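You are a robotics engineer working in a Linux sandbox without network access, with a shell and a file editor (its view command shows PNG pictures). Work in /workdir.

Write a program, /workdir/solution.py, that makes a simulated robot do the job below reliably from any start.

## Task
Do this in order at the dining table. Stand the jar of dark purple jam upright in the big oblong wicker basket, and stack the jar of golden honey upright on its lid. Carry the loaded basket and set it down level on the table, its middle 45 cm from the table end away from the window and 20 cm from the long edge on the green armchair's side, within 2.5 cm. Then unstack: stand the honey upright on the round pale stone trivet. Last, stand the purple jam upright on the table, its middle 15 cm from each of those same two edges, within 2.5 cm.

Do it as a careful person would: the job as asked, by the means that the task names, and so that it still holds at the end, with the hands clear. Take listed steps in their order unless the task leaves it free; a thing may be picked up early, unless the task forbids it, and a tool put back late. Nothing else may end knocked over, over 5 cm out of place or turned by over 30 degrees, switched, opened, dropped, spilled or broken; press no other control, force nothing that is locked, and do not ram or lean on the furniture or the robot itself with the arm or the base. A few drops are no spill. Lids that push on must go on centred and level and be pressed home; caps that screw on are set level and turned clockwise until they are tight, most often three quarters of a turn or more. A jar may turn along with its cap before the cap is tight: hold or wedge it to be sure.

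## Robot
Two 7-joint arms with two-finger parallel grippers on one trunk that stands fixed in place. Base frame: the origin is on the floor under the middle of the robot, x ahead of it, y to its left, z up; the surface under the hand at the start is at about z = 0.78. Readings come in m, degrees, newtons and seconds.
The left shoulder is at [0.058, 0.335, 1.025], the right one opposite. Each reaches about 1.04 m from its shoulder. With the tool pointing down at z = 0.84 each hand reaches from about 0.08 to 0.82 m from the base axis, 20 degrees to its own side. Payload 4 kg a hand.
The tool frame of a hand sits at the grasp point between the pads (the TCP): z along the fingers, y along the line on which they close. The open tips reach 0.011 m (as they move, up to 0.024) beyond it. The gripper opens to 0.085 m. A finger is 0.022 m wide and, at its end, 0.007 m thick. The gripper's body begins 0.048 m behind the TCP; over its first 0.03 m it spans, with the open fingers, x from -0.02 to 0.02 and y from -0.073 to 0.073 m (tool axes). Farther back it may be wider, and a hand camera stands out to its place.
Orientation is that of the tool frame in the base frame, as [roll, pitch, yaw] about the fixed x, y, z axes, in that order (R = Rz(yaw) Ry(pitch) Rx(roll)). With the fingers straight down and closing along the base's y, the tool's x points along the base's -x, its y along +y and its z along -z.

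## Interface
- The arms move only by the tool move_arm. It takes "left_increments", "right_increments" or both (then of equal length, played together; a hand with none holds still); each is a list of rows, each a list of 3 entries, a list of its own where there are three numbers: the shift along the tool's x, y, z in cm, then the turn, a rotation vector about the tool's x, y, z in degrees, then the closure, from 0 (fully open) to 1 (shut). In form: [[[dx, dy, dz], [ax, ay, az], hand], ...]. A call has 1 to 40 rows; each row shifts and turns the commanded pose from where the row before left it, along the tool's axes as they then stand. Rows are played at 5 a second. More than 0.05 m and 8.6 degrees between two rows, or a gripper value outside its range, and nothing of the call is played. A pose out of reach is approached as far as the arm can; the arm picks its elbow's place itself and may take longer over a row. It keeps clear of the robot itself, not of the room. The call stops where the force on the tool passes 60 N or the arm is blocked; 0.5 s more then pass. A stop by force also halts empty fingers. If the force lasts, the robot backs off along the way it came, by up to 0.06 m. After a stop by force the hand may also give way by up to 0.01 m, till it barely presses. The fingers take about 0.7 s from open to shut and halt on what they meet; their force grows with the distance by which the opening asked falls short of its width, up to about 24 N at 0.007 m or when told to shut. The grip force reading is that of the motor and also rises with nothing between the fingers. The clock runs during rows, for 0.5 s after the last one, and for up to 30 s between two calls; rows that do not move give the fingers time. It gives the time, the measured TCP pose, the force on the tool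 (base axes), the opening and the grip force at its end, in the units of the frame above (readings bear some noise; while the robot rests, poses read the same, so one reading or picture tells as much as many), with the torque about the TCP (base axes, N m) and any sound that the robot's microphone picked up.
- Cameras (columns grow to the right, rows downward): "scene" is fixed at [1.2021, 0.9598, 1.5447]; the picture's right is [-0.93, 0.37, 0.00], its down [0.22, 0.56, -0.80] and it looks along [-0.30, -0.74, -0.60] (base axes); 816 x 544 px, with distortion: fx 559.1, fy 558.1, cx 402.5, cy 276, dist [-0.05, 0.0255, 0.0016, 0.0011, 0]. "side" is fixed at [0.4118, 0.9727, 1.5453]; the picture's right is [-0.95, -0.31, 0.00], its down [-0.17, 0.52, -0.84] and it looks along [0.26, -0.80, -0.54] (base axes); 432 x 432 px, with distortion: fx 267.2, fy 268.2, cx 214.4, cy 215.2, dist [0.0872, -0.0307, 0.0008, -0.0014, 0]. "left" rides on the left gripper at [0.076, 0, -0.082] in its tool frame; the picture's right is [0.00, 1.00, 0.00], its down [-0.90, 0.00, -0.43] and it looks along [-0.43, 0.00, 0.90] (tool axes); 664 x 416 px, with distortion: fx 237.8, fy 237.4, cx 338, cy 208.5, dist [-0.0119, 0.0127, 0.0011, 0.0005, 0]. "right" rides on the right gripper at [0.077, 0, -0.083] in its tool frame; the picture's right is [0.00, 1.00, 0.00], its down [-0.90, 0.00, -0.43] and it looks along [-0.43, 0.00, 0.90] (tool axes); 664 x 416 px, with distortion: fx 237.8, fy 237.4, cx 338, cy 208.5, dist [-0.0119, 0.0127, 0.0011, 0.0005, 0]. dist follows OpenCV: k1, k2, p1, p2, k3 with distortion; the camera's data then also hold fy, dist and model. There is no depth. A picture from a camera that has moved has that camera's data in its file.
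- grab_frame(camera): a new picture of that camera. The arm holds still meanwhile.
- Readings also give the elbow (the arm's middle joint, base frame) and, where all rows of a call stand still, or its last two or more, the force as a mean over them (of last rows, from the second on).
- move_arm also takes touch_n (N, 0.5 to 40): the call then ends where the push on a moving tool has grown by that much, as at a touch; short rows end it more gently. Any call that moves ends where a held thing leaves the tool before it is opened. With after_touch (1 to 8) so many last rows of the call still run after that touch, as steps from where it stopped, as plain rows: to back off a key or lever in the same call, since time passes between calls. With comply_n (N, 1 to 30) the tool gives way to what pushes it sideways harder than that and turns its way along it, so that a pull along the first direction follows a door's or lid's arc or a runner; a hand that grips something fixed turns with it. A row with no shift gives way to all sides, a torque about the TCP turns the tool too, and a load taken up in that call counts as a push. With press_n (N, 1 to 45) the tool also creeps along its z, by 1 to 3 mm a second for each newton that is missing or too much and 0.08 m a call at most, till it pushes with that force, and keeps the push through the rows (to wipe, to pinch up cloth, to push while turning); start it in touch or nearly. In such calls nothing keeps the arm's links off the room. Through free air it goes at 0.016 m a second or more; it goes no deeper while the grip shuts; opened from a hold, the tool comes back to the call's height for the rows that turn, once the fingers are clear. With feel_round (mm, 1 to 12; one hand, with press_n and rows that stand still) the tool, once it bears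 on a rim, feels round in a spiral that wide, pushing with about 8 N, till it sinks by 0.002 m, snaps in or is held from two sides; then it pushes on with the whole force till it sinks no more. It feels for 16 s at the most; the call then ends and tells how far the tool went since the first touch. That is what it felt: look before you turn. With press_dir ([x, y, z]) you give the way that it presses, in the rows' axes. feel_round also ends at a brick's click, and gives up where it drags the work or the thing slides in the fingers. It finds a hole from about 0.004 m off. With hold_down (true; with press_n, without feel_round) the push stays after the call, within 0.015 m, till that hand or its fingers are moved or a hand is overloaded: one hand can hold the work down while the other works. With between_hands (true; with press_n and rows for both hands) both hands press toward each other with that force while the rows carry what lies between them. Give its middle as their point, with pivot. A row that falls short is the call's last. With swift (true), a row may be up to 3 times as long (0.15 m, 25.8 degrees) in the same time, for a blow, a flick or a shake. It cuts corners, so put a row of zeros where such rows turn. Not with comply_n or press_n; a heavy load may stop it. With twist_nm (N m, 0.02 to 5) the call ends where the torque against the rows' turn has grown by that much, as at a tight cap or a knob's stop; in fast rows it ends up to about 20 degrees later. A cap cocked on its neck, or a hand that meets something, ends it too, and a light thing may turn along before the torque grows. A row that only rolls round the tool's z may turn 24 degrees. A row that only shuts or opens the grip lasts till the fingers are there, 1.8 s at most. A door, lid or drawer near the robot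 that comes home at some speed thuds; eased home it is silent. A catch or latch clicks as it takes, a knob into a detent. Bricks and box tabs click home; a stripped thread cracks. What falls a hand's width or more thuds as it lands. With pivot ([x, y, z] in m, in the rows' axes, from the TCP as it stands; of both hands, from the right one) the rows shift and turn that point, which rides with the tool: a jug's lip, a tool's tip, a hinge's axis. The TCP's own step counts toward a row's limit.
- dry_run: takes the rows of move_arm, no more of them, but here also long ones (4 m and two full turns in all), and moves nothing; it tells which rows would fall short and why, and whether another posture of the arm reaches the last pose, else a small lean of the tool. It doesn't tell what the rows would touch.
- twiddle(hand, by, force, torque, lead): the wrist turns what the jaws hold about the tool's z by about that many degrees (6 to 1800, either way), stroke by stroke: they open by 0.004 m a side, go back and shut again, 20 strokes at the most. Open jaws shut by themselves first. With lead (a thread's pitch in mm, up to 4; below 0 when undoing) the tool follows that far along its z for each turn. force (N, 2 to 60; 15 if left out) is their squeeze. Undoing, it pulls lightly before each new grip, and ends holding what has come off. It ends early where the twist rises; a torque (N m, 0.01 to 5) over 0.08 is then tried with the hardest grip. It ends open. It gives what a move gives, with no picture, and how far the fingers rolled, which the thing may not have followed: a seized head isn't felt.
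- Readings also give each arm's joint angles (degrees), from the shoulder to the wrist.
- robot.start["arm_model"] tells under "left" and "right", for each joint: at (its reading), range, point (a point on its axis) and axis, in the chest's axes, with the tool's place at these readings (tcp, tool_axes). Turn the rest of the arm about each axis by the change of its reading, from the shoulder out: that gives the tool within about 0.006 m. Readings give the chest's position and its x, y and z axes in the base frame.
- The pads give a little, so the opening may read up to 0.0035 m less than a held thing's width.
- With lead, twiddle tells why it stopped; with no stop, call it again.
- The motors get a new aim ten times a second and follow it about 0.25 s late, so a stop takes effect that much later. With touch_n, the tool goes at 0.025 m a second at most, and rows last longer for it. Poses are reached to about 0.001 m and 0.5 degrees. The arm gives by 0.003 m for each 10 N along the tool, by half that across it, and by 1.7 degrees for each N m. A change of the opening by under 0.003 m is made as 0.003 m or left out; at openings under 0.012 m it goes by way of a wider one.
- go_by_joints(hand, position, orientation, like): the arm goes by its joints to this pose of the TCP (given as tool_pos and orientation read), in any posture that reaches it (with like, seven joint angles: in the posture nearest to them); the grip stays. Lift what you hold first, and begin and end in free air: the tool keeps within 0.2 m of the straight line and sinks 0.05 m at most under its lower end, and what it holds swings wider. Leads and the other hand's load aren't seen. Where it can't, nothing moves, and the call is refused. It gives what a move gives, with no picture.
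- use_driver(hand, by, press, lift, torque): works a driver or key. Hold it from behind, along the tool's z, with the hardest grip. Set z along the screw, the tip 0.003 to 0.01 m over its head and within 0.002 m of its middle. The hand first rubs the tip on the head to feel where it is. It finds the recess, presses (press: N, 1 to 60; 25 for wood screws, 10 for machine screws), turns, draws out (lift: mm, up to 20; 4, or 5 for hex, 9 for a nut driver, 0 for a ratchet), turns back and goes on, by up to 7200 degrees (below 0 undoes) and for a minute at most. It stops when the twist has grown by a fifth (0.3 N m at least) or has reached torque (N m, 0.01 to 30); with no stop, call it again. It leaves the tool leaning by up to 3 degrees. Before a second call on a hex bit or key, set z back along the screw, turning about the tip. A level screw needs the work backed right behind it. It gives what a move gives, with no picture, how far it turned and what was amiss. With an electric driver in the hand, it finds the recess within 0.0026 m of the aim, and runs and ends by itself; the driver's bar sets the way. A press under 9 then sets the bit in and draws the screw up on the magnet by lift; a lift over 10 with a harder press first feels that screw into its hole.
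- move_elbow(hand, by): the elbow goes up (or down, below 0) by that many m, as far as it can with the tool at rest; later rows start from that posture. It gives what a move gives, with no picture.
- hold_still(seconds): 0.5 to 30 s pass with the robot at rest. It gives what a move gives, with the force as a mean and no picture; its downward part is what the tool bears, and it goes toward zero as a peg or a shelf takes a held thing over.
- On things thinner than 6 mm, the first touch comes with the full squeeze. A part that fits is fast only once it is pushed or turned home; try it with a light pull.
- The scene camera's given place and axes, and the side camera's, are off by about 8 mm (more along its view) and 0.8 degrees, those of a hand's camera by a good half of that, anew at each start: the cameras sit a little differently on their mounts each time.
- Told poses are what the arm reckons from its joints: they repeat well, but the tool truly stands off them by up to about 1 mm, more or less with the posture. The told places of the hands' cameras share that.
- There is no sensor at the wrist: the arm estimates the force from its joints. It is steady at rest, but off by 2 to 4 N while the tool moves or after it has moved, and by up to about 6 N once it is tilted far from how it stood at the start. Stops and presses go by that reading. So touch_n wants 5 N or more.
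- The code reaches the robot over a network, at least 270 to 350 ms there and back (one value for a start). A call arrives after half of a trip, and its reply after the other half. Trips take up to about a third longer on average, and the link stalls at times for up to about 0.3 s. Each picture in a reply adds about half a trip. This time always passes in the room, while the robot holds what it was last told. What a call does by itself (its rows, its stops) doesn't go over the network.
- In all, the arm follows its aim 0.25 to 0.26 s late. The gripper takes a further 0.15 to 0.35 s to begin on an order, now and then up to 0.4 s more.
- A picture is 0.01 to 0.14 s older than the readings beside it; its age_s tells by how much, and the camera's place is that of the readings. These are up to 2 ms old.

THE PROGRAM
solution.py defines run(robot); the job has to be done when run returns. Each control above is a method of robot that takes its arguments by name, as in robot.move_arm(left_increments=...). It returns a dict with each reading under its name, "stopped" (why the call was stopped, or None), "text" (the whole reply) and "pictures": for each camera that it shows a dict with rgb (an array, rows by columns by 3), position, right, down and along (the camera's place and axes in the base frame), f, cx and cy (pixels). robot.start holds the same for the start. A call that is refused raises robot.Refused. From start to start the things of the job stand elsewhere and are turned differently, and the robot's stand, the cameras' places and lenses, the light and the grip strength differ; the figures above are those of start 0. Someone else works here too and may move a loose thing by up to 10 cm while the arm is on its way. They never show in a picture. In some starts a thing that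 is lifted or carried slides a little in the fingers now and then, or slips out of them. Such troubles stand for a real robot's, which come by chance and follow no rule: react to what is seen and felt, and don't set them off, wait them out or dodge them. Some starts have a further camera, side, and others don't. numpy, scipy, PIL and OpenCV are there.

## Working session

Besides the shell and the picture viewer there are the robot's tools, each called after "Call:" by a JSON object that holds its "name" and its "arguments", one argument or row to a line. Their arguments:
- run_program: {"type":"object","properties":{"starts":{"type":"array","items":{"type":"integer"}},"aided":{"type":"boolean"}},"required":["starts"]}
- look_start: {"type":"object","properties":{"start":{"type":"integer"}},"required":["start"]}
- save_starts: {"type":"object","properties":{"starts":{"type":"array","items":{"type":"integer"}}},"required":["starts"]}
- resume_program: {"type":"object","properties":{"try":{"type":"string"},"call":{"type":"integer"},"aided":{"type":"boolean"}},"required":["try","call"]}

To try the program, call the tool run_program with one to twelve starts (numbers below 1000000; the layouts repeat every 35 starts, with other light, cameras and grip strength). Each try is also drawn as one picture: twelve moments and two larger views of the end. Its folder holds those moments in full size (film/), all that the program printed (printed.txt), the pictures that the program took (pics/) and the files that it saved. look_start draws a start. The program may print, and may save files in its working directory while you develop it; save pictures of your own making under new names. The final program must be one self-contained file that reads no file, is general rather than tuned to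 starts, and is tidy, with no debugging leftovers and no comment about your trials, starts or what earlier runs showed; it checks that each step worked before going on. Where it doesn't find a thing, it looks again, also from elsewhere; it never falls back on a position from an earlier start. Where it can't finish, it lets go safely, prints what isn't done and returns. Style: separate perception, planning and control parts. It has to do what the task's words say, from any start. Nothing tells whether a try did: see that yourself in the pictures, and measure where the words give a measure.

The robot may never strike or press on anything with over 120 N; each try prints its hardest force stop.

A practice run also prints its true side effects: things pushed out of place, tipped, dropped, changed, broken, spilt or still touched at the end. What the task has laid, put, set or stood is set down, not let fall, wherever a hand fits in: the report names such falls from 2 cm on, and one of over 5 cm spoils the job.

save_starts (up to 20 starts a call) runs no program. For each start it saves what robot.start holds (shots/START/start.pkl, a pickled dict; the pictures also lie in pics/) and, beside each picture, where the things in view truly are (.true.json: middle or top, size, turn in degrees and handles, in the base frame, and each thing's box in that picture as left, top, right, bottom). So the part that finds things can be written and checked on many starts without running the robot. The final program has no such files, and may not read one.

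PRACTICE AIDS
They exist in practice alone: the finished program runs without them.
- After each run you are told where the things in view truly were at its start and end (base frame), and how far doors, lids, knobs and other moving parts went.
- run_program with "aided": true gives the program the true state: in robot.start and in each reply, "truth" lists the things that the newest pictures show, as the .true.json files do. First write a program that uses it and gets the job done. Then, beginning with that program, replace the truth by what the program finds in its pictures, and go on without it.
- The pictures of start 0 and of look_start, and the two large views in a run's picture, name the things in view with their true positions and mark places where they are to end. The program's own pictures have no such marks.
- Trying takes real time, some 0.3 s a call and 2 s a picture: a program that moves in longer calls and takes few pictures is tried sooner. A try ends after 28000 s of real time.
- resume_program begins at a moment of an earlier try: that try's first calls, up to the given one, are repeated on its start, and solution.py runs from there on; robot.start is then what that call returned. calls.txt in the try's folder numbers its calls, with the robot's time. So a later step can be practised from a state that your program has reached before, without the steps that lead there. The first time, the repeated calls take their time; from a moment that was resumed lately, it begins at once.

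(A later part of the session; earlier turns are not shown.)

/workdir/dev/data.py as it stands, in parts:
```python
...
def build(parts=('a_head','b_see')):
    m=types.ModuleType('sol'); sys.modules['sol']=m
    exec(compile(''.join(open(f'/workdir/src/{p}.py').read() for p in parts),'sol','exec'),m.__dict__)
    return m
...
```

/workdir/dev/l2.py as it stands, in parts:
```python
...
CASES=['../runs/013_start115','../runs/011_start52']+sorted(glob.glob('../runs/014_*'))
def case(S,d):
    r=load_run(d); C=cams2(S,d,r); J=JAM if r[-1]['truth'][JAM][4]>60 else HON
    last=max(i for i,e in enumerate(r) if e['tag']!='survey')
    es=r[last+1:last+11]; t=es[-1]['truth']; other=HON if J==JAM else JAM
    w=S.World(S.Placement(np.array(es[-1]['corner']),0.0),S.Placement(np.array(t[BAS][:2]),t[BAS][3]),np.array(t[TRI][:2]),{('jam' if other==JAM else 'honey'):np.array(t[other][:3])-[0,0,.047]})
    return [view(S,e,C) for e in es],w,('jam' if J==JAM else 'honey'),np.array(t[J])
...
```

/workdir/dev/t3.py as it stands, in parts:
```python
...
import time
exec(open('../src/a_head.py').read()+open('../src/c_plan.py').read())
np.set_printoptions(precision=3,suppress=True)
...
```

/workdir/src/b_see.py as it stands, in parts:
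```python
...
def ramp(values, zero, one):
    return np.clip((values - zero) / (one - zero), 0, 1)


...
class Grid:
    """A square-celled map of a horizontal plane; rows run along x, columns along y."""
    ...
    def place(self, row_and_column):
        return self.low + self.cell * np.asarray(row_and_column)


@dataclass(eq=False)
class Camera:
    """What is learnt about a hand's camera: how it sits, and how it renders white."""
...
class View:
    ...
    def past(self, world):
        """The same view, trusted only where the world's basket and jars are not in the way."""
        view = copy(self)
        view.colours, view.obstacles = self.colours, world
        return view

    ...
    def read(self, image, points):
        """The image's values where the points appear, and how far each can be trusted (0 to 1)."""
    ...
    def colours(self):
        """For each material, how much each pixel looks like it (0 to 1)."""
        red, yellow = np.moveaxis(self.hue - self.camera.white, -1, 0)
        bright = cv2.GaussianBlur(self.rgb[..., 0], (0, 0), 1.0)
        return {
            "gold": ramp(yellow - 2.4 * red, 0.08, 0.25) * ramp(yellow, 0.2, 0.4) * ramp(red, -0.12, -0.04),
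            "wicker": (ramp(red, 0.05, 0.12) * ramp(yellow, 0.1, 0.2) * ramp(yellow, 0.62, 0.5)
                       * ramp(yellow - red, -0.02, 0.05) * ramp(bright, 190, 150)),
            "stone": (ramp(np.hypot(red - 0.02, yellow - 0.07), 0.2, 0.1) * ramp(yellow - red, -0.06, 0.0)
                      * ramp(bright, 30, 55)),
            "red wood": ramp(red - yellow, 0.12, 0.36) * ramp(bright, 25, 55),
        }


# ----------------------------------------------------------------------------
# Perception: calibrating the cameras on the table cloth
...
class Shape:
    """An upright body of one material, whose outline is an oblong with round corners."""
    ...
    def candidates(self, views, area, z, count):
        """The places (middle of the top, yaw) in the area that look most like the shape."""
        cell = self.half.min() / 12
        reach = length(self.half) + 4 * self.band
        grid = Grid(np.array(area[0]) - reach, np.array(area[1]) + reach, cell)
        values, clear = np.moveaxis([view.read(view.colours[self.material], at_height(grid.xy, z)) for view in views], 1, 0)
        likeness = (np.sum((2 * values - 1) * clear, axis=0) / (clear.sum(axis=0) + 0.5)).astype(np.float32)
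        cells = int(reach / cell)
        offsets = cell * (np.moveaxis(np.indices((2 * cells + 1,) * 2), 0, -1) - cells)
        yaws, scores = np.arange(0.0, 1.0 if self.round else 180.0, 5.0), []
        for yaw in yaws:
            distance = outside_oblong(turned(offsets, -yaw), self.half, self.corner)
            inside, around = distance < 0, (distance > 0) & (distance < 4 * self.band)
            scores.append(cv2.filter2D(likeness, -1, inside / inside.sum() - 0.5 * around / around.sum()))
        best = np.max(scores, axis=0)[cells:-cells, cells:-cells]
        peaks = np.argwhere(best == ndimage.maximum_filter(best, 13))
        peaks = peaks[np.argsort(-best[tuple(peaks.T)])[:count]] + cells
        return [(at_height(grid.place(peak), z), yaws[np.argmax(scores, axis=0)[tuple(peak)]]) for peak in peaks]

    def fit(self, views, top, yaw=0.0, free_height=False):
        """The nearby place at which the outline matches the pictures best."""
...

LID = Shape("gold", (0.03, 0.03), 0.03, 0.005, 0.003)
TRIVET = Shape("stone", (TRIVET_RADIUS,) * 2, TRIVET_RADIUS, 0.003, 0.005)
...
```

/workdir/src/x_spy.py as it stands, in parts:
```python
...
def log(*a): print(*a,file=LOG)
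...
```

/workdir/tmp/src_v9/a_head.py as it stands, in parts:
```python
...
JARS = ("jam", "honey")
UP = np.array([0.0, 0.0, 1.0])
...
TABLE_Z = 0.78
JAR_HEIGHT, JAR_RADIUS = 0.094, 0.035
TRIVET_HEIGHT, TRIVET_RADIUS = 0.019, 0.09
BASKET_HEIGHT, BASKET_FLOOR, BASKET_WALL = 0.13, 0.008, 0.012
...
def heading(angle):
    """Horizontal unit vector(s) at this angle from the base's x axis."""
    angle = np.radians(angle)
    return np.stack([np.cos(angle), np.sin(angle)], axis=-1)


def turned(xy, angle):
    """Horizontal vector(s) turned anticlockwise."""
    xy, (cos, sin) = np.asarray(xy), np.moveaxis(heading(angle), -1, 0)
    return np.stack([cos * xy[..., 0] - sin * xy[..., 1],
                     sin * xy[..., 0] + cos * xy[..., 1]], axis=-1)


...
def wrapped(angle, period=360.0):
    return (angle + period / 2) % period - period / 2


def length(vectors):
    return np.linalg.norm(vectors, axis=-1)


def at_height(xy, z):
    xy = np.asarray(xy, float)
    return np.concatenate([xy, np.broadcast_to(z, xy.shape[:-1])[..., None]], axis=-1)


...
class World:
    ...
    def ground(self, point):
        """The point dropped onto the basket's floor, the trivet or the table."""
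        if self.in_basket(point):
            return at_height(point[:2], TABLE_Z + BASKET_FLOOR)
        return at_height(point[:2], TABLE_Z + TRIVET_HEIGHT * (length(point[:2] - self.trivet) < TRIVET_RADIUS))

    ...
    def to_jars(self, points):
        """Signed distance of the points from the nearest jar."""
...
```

```bash
cd /workdir; cp -r src tmp/src_before_fallen; python - <<'E'
p='src/b_see.py'; s=open(p).read()
s=s.replace('''        bright = cv2.GaussianBlur(self.rgb[..., 0], (0, 0), 1.0)
        return {
''','''        bright = cv2.GaussianBlur(self.rgb[..., 0], (0, 0), 1.0)
        shade = np.log((cv2.GaussianBlur(bright, (0, 0), 4) + 4) / (bright + 4))
        return {
''')
s=s.replace('''            "red wood": ramp(red - yellow, 0.12, 0.36) * ramp(bright, 25, 55),
''','''            "red wood": ramp(red - yellow, 0.12, 0.36) * ramp(bright, 25, 55),
            "jam": ramp(np.hypot(red - 0.05, yellow - 0.04), 0.2, 0.1) * ramp(bright, 130, 90),
            "honey": ramp(np.hypot(red - 0.24, yellow - 0.5), 0.22, 0.1),
            "neck": ramp(np.hypot(red - 0.08, yellow - 0.18), 0.25, 0.1) * ramp(shade, 0.0, 0.2),
''')
s=s.replace('''LID = Shape("gold",''','''class LyingJar(Shape):
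    """A jar on its side, known by its bands: lid, dark neck and contents.

    Its "top" is the middle of its axis, and its yaw points to its lid.
    """

    LID_AT, NECK_AT, CONTENTS_AT = 0.041, 0.029, np.linspace(-0.036, 0.012, 5)
    ROUND_THE_AXIS = heading(np.linspace(-90, 90, 13))

    def __init__(self, contents):
        super().__init__(contents, (JAR_HEIGHT / 2, JAR_RADIUS), JAR_RADIUS, 0.0, 0.003)

    def likeness(self, views, material, middle, yaw, radius, stations):
        """How much the rings at these stations along the axis look like the material, and how much is seen."""
        normals = self.ROUND_THE_AXIS @ [UP, at_height(heading(yaw + 90), 0)]
        points = middle + np.multiply.outer(stations, at_height(heading(yaw), 0))[:, None] + radius * normals
        total = seen = 0.0
        for view in views:
            values, clear = view.read(view.colours[material], points)
            sight = view.position - points
            weights = clear * ramp(np.sum(sight * normals, axis=-1) / length(sight), 0.0, 0.5)
            total, seen = total + np.mean(values * weights, axis=1), seen + np.mean(weights, axis=1)
        return total / (seen + 0.05), seen

    def match(self, views, top, yaw, band):
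        offsets = np.array([-0.5, 0.5, -1.5, 1.5]) * band + [0, 0, -0.005, 0.005]
        gold, seen = self.likeness(views, "gold", top, yaw, 0.031, self.LID_AT + offsets)
        neck, _ = self.likeness(views, "neck", top, yaw, 0.029, [self.NECK_AT])
        contents, _ = self.likeness(views, self.material, top, yaw, 0.034, self.CONTENTS_AT)
        lid = gold[:2].mean() - gold[2:].mean()
        return Sighting(top, yaw, 0.6 * lid + 0.25 * neck[0] + 0.35 * contents.mean(), seen.mean(), lid)

    def candidates(self, views, area, z, count):
        """The clearest glints of gold at the height of the lid's edge, each with its likeliest yaw."""
        grid = Grid(*area, 0.004)
        values, clear = np.moveaxis([view.read(view.colours["gold"], at_height(grid.xy, z + 0.03)) for view in views], 1, 0)
        gold = ndimage.gaussian_filter(np.sum(values * clear, axis=0) / (clear.sum(axis=0) + 0.5), 1.5)
        found = []
        for peak in peaks_of(gold, count):
            places = [(at_height(grid.place(peak) - self.LID_AT * heading(yaw), z), yaw) for yaw in np.arange(0.0, 360.0, 20.0)]
            found.append(max(places, key=lambda place: self.match(views, *place, 2 * self.band).contrast))
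        return found


LYING = {jar: LyingJar(jar) for jar in JARS}
LID = Shape("gold",''')
s=s.replace('''        best = np.max(scores, axis=0)[cells:-cells, cells:-cells]
        peaks = np.argwhere(best == ndimage.maximum_filter(best, 13))
        peaks = peaks[np.argsort(-best[tuple(peaks.T)])[:count]] + cells
''','''        peaks = peaks_of(np.max(scores, axis=0)[cells:-cells, cells:-cells], count) + cells
''')
s=s.replace('''@dataclass
class Sighting:''','''def peaks_of(scores, count):
    """The rows and columns of a map's highest peaks."""
    peaks = np.argwhere(scores == ndimage.maximum_filter(scores, 13))
    return peaks[np.argsort(-scores[tuple(peaks.T)])[:count]]


@dataclass
class Sighting:''')
open(p,'w').write(s)
E
cd dev; cat > l4.py <<'E'
from l2 import *
import time
S=build(); globals().update({k:v for k,v in S.__dict__.items() if k[0]!='_'})
H=pickle.load(open('../tmp/lyaw.pkl','rb'))
for d in CASES[int(sys.argv[1])::2]:
    V,w,name,t=case(S,d); V=[v.past(w) for v in V[:int(sys.argv[2])]]; area=(w.table.xy+[0.03,-0.8],w.table.xy+[0.95,0.0]); t0=time.time()
    print(d[-8:],name)
    for j in JARS:
        sh=LYING[j]; z=TABLE_Z+0.008+0.034; out=[]
        for c in sh.candidates(V,area,z,3):
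            f=sh.fit(V,*c,True); f2=sh.fit(V,w.ground(f.top)+0.034*UP,f.yaw)
            e=turned((f2.top-t[:3])[:2],-H[d])*1000
            out.append('%.2f/%.2f lid %.2f seen %.1f '%(f.contrast,f2.contrast,f2.firmness,f2.seen)+(f'err {e.round(1)} {wrapped(f2.yaw-H[d]):.0f}' if length(e)<120 else 'FAR'))
        print('   ','%-5s'%j,' | '.join(out),round(time.time()-t0),flush=True)
E
(timeout 560 python l4.py 1 10 > ../tmp/l4a.txt 2>&1 &) ; timeout 560 python l4.py 0 10; sleep 10; cat ../tmp/l4a.txt
```

```text
start115 jam
    jam   0.32/0.35 lid 0.27 seen 1.7 FAR | 0.17/0.17 lid 0.17 seen 2.8 FAR | 0.19/0.13 lid 0.15 seen 2.2 FAR 8
    honey 0.24/0.19 lid 0.18 seen 2.2 FAR | 0.18/0.18 lid 0.16 seen 2.8 FAR | 0.12/0.11 lid 0.14 seen 2.2 FAR 17
start116 honey
    jam   0.27/0.30 lid 0.32 seen 1.9 FAR | 0.17/0.15 lid 0.08 seen 2.9 FAR | 0.26/0.26 lid 0.03 seen 2.3 FAR 8
    honey 0.20/0.23 lid 0.33 seen 1.9 FAR | 0.15/0.17 lid 0.16 seen 2.8 FAR | 0.22/0.19 lid 0.18 seen 2.3 FAR 17
start118 honey
    jam   0.21/0.21 lid 0.27 seen 2.0 FAR | 0.15/0.16 lid 0.16 seen 2.8 FAR | 0.29/0.22 lid 0.07 seen 2.5 FAR 9
    honey 0.20/0.16 lid 0.24 seen 2.0 FAR | 0.18/0.18 lid 0.16 seen 2.8 FAR | 0.27/0.21 lid 0.16 seen 2.4 FAR 17
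start120 jam
    jam   0.19/0.16 lid 0.21 seen 2.0 FAR | 0.19/0.18 lid 0.15 seen 2.6 FAR | 0.19/0.14 lid 0.11 seen 2.9 FAR 8
    honey 0.18/0.16 lid 0.21 seen 2.0 FAR | 0.16/0.17 lid 0.19 seen 2.6 FAR | 0.18/0.14 lid 0.13 seen 2.8 FAR 16
start122 jam
    jam   0.18/0.19 lid 0.26 seen 2.0 FAR | 0.14/0.12 lid 0.11 seen 2.9 FAR | 0.29/0.29 lid 0.04 seen 2.6 FAR 8
    honey 0.21/0.18 lid 0.26 seen 2.0 FAR | 0.14/0.15 lid 0.12 seen 2.8 FAR | 0.23/0.17 lid 0.16 seen 2.3 FAR 15
start124 honey
    jam   0.18/0.17 lid 0.24 seen 2.1 FAR | 0.39/0.34 lid 0.32 seen 3.6 err [-1.8 -1.1] -2 | 0.15/0.13 lid 0.11 seen 2.8 FAR 7
    honey 0.17/0.17 lid 0.24 seen 2.1 FAR | 0.52/0.47 lid 0.31 seen 3.7 err [-1.6 -2.8] 3 | 0.13/0.13 lid 0.12 seen 2.7 FAR 14
start126 honey
    jam   0.41/0.40 lid 0.40 seen 4.7 err [-2.9  0.9] 7 | 0.19/0.20 lid 0.27 seen 2.2 FAR | 0.17/0.17 lid 0.16 seen 2.6 FAR 8
    honey 0.57/0.56 lid 0.41 seen 4.6 err [-2.9  3.2] 3 | 0.16/0.20 lid 0.27 seen 2.2 FAR | 0.18/0.17 lid 0.15 seen 2.7 FAR 15
_start52 honey
    jam   0.17/0.17 lid 0.15 seen 2.7 FAR | 0.38/0.34 lid 0.40 seen 3.6 err [2.3 0.2] -6 | 0.15/0.16 lid 0.19 seen 2.2 FAR 10
    honey 0.17/0.16 lid 0.14 seen 2.7 FAR | 0.57/0.53 lid 0.39 seen 3.7 err [ 2. -1.] -4 | 0.12/0.15 lid 0.18 seen 2.2 FAR 18
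start117 jam
    jam   0.18/0.15 lid 0.14 seen 2.7 FAR | 0.19/0.22 lid 0.30 seen 2.1 FAR | 0.25/0.23 lid 0.06 seen 2.5 FAR 8
    honey 0.23/0.18 lid 0.16 seen 2.4 FAR | 0.19/0.22 lid 0.30 seen 2.1 FAR | 0.25/0.21 lid 0.21 seen 2.4 FAR 18
start119 honey
    jam   0.25/0.23 lid 0.31 seen 1.4 FAR | 0.25/0.19 lid 0.19 seen 1.9 err [ 4.7 11.7] 119 | 0.29/0.25 lid 0.23 seen 2.5 err [ 6.7 17.7] -19 9
    honey 0.29/0.28 lid 0.29 seen 1.4 FAR | 0.25/0.23 lid 0.09 seen 2.1 err [-14.7  17.7] 80 | 0.27/0.34 lid 0.28 seen 2.5 err [3.6 2.1] -3 16
start121 honey
    jam   0.19/0.19 lid 0.25 seen 2.0 FAR | 0.15/0.15 lid 0.15 seen 2.7 FAR | 0.48/0.49 lid 0.47 seen 4.1 err [0.2 2.2] -0 9
    honey 0.19/0.19 lid 0.25 seen 2.0 FAR | 0.16/0.17 lid 0.15 seen 2.7 FAR | 0.67/0.67 lid 0.49 seen 4.1 err [-0.3 -0.5] -8 16
start123 jam
    jam   0.39/0.33 lid 0.21 seen 0.8 FAR | 0.69/0.68 lid 0.48 seen 3.4 err [3.  5.4] -4 | 0.53/0.53 lid 0.56 seen 0.6 FAR 8
    honey 0.22/0.24 lid 0.19 seen 0.7 FAR | 0.44/0.43 lid 0.47 seen 3.5 err [84.5 -4.3] 174 | 0.28/0.33 lid 0.52 seen 0.6 FAR 15
start125 honey
    jam   0.36/0.41 lid 0.43 seen 1.2 FAR | 0.43/0.41 lid 0.43 seen 3.9 err [-1.7 -1.6] -7 | 0.15/0.15 lid 0.14 seen 2.0 FAR 7
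    honey 0.26/0.23 lid 0.21 seen 1.2 FAR | 0.55/0.54 lid 0.43 seen 3.9 err [-1.5 -1.2] -8 | 0.18/0.22 lid 0.19 seen 1.9 FAR 14
start127 jam
    jam   0.73/0.69 lid 0.52 seen 5.2 err [-0.5 -0. ] 2 | 0.18/0.19 lid 0.17 seen 2.6 FAR | 0.14/0.17 lid 0.22 seen 2.2 FAR 9
    honey 0.52/0.51 lid 0.53 seen 5.2 err [81.5  4.4] -177 | 0.15/0.17 lid 0.17 seen 2.5 FAR | 0.22/0.16 lid 0.20 seen 2.2 FAR 17
```

```bash
cd /workdir; python - <<'E'
p='src/b_see.py'; s=open(p).read()
a=s.index('class LyingJar'); b=s.index('LID = Shape("gold"')
s=s[:a]+'''class LyingJar(Shape):
    """A jar on its side, known by its bands: lid, dark neck and contents.

    Its "top" is the middle of its axis, and its yaw points to its lid.
    """

    LID_AT, NECK_AT, CONTENTS_AT = 0.041, 0.029, np.linspace(-0.036, 0.012, 5)
    ROUND_THE_AXIS = heading(np.linspace(-90, 90, 13))

    def __init__(self):
        super().__init__("gold", (JAR_HEIGHT / 2, JAR_RADIUS), JAR_RADIUS, 0.0, 0.003)

    def likeness(self, views, material, top, yaw, radius, stations):
        """How much the rings at these stations along the axis look like the material, and how much is seen."""
        normals = self.ROUND_THE_AXIS @ [UP, at_height(heading(yaw + 90), 0)]
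        points = top + np.multiply.outer(stations, at_height(heading(yaw), 0))[:, None] + radius * normals
        total = seen = 0.0
        for view in views:
            values, clear = view.read(view.colours[material], points)
            sight = view.position - points
            weights = clear * ramp(np.sum(sight * normals, axis=-1) / length(sight), 0.0, 0.5)
            total, seen = total + np.mean(values * weights, axis=1), seen + np.mean(weights, axis=1)
        return total / (seen + 0.04 * len(views)), seen

    def contents(self, views, top, yaw):
        """For each jar, how much the body looks like what is in it."""
        return {jar: self.likeness(views, jar, top, yaw, LYING_RADIUS, self.CONTENTS_AT)[0].mean() for jar in JARS}

    def match(self, views, top, yaw, band):
        on_and_beside = self.LID_AT + np.array([-0.5, 0.5, -1.5, 1.5]) * band + [0, 0, -0.005, 0.005]
        gold, seen = self.likeness(views, "gold", top, yaw, 0.031, on_and_beside)
        (neck,), _ = self.likeness(views, "neck", top, yaw, 0.029, [self.NECK_AT])
        lid, contents = gold[:2].mean() - gold[2:].mean(), max(self.contents(views, top, yaw).values())
        return Sighting(top, yaw, 0.7 * lid + 0.3 * neck + 0.4 * contents, seen.mean(), lid)

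    def candidates(self, views, area, z, count):
        """Of the small glints of gold at the height of a lid's edge, those that fit a jar best."""
        grid = Grid(*area, 0.004)
        values, clear = np.moveaxis([view.read(view.colours["gold"], at_height(grid.xy, z + 0.03)) for view in views], 1, 0)
        gold = np.sum(values * clear, axis=0) / (clear.sum(axis=0) + 1)
        glints = peaks_of(ndimage.gaussian_filter(gold, 1.5) - ndimage.gaussian_filter(gold, 5), 3 * count)
        trials = [[self.match(views, at_height(grid.place(glint) - self.LID_AT * heading(yaw), z), yaw, 2 * self.band)
                   for yaw in np.arange(0.0, 360.0, 20.0)] for glint in glints]
        best = sorted((max(turns, key=lambda trial: trial.contrast) for turns in trials), key=lambda trial: -trial.contrast)
        return [(trial.top, trial.yaw) for trial in best[:count]]


LYING_JAR = LyingJar()
'''+s[b:]
open(p,'w').write(s)
p='src/a_head.py'; s=open(p).read()
s=s.replace('''JAR_HEIGHT, JAR_RADIUS = 0.094, 0.035
''','''JAR_HEIGHT, JAR_RADIUS, LYING_RADIUS = 0.094, 0.035, 0.034
''')
open(p,'w').write(s)
E
cd dev; cat > l4.py <<'E'
from l2 import *
import time
S=build(); globals().update({k:v for k,v in S.__dict__.items() if k[0]!='_'})
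H=pickle.load(open('../tmp/lyaw.pkl','rb'))
for d in CASES[int(sys.argv[1])::2]:
  for n in(6,10):
    V,w,name,t=case(S,d); V=[v.past(w) for v in V[:n]]; area=(w.table.xy+[0.03,-0.8],w.table.xy+[0.85,0.0]); t0=time.time()
    sh=LYING_JAR; z=TABLE_Z+0.008+0.034; out=[]
    for c in sh.candidates(V,area,z,3):
        f=sh.fit(V,*c,True); f2=sh.fit(V,w.ground(f.top)+0.034*UP,f.yaw)
        e=turned((f2.top-t[:3])[:2],-H[d])*1000
        out.append('%.2f lid %.2f seen %.1f '%(f.contrast,f.firmness,f.seen)+(f'err {e.round(1)} {wrapped(f2.yaw-H[d]):.0f} '+str(np.round(list(sh.contents(V,f2.top,f2.yaw).values()),2)) if length(e)<120 else 'FAR %.2f'%w.to_jars(f.top)))
    print(d[-3:],'%-5s'%name,n,' | '.join(out),round(time.time()-t0),flush=True)
E
(timeout 560 python l4.py 1 > ../tmp/l4a.txt 2>&1 &) ; timeout 560 python l4.py 0; sleep 10; cat ../tmp/l4a.txt
```

```text
115 jam   6 0.63 lid 0.39 seen 2.8 err [0.  2.6] 2 [0.56 0.  ] | 0.31 lid -0.00 seen 2.5 FAR 0.27 | 0.30 lid 0.02 seen 2.0 FAR 0.46 9
115 jam   10 0.62 lid 0.38 seen 4.9 err [-0.   1.8] 1 [0.59 0.  ] | 0.30 lid -0.01 seen 3.2 FAR 0.35 | 0.35 lid 0.04 seen 0.7 FAR 0.01 14
116 honey 6 0.72 lid 0.48 seen 2.8 err [ 2.5 -3.9] -3 [0.06 0.55] | 0.35 lid 0.00 seen 1.9 FAR 0.10 | 0.34 lid -0.00 seen 2.5 FAR 0.07 8
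116 honey 10 0.72 lid 0.49 seen 4.0 err [ 1.9 -1.8] 1 [0.04 0.53] | 0.26 lid 0.01 seen 2.4 FAR 0.56 | 0.24 lid -0.00 seen 3.1 err [-44.8   9.2] 86 [0.02 0.6 ] 12
118 honey 6 0.72 lid 0.52 seen 2.8 err [1.8 3.1] 4 [0.06 0.46] | 0.29 lid 0.05 seen 1.6 FAR 0.57 | 0.28 lid 0.01 seen 2.0 FAR 0.48 8
118 honey 10 0.70 lid 0.52 seen 4.5 err [ 2.8 -3.9] 7 [0.09 0.49] | 0.28 lid 0.07 seen 1.6 FAR 0.57 | 0.25 lid 0.01 seen 2.2 FAR 0.57 12
120 jam   6 0.66 lid 0.44 seen 2.3 err [-1.2 -1.9] -2 [0.49 0.  ] | 0.34 lid 0.02 seen 2.0 FAR 0.16 | 0.30 lid 0.01 seen 1.3 FAR 0.36 8
120 jam   10 0.65 lid 0.44 seen 4.4 err [-1.   2.4] 2 [0.49 0.  ] | 0.31 lid 0.01 seen 3.9 FAR 0.16 | 0.28 lid 0.02 seen 2.6 FAR 0.34 13
122 jam   6 0.74 lid 0.51 seen 2.4 err [-2.1 -0.7] 2 [0.65 0.  ] | 0.25 lid 0.06 seen 2.3 err [-12.6 -16.8] -88 [0.66 0.  ] | 0.17 lid 0.21 seen 1.5 FAR 0.20 9
122 jam   10 0.69 lid 0.46 seen 4.7 err [-1.2 -2. ] -2 [0.67 0.  ] | 0.25 lid 0.02 seen 4.7 err [ -8.6 -20.4] -96 [0.63 0.01] | 0.27 lid 0.02 seen 1.6 FAR 0.58 12
124 honey 6 0.56 lid 0.41 seen 1.3 err [-2.5 -4.9] -2 [0.   0.33] | 0.30 lid 0.01 seen 2.0 FAR 0.56 | 0.26 lid 0.00 seen 1.4 FAR 0.56 7
124 honey 10 0.55 lid 0.37 seen 3.4 err [-1.8 -2.7] 4 [0.   0.35] | 0.29 lid 0.00 seen 2.3 FAR 0.56 | 0.25 lid 0.01 seen 1.3 FAR 0.56 11
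126 honey 6 0.67 lid 0.44 seen 2.3 err [-1.9  4.4] -0 [0.02 0.51] | 0.32 lid 0.05 seen 1.3 FAR 0.03 | 0.29 lid 0.00 seen 1.2 FAR 0.60 8
126 honey 10 0.62 lid 0.40 seen 4.6 err [-1.7  2.9] -3 [0.03 0.46] | 0.29 lid 0.02 seen 1.8 FAR 0.04 | 0.27 lid 0.02 seen 1.3 FAR 0.60 13
t52 honey 6 0.67 lid 0.55 seen 1.9 err [ 2.  -0.7] -3 [0.03 0.48] | 0.32 lid 0.05 seen 2.0 FAR 0.50 | 0.30 lid 0.02 seen 2.8 err [-28.   57.8] -105 [0.01 0.64] 8
t52 honey 10 0.61 lid 0.44 seen 3.4 err [ 2.1 -1. ] -4 [0.03 0.53] | 0.28 lid 0.01 seen 5.4 err [-17.7  58.6] -109 [0.02 0.63] | 0.29 lid -0.00 seen 3.5 FAR 0.50 12
117 jam   6 0.68 lid 0.38 seen 2.8 err [1.1 1. ] -5 [0.67 0.  ] | 0.31 lid 0.00 seen 2.7 FAR 0.24 | 0.30 lid 0.04 seen 0.9 FAR 0.36 7
117 jam   10 0.69 lid 0.39 seen 4.9 err [1.4 2.3] -7 [0.69 0.  ] | 0.33 lid 0.02 seen 2.2 FAR 0.09 | 0.27 lid 0.00 seen 1.6 FAR 0.28 15
119 honey 6 0.32 lid 0.00 seen 2.6 FAR 0.07 | 0.34 lid 0.00 seen 1.2 FAR 0.19 | 0.26 lid 0.00 seen 1.2 FAR 0.09 8
119 honey 10 0.27 lid 0.00 seen 3.3 FAR 0.05 | 0.25 lid 0.00 seen 3.0 FAR 0.10 | 0.17 lid 0.04 seen 2.6 err [40.3 54.6] 7 [0.09 0.16] 14
121 honey 6 0.74 lid 0.51 seen 2.1 err [ 0.4 -0.7] -9 [0.05 0.53] | 0.29 lid 0.00 seen 1.4 FAR 0.57 | 0.26 lid 0.01 seen 1.8 FAR 0.04 7
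121 honey 10 0.73 lid 0.45 seen 4.0 err [-0.3 -0.5] -7 [0.05 0.55] | 0.25 lid 0.00 seen 3.3 FAR 0.49 | 0.16 lid 0.01 seen 3.8 FAR 0.46 13
123 jam   6 0.82 lid 0.57 seen 1.9 err [3.3 4.3] -5 [0.7  0.03] | 0.39 lid 0.01 seen 1.5 FAR 0.04 | 0.31 lid 0.01 seen 1.9 FAR 0.43 8
123 jam   10 0.73 lid 0.45 seen 3.4 err [2.5 4.9] -3 [0.72 0.02] | 0.30 lid 0.01 seen 2.7 FAR 0.29 | 0.26 lid 0.06 seen 3.2 FAR 0.27 11
125 honey 6 0.56 lid 0.46 seen 2.0 err [-1.6  0.6] -4 [0.04 0.3 ] | 0.35 lid 0.07 seen 1.3 FAR 0.59 | 0.25 lid 0.03 seen 1.8 FAR 0.57 8
125 honey 10 0.58 lid 0.43 seen 3.9 err [-2.2  0.7] 6 [0.06 0.37] | 0.31 lid 0.06 seen 1.2 FAR 0.59 | 0.23 lid 0.03 seen 1.8 FAR 0.57 12
127 jam   6 0.89 lid 0.66 seen 2.7 err [-0.9 -2.5] -1 [0.62 0.  ] | 0.35 lid 0.08 seen 1.2 FAR 0.03 | 0.27 lid 0.00 seen 2.0 FAR 0.26 8
127 jam   10 0.79 lid 0.53 seen 5.2 err [-0.3 -0.2] 1 [0.64 0.  ] | 0.33 lid 0.07 seen 1.6 FAR 0.03 | 0.31 lid -0.01 seen 3.3 FAR 0.29 13
```

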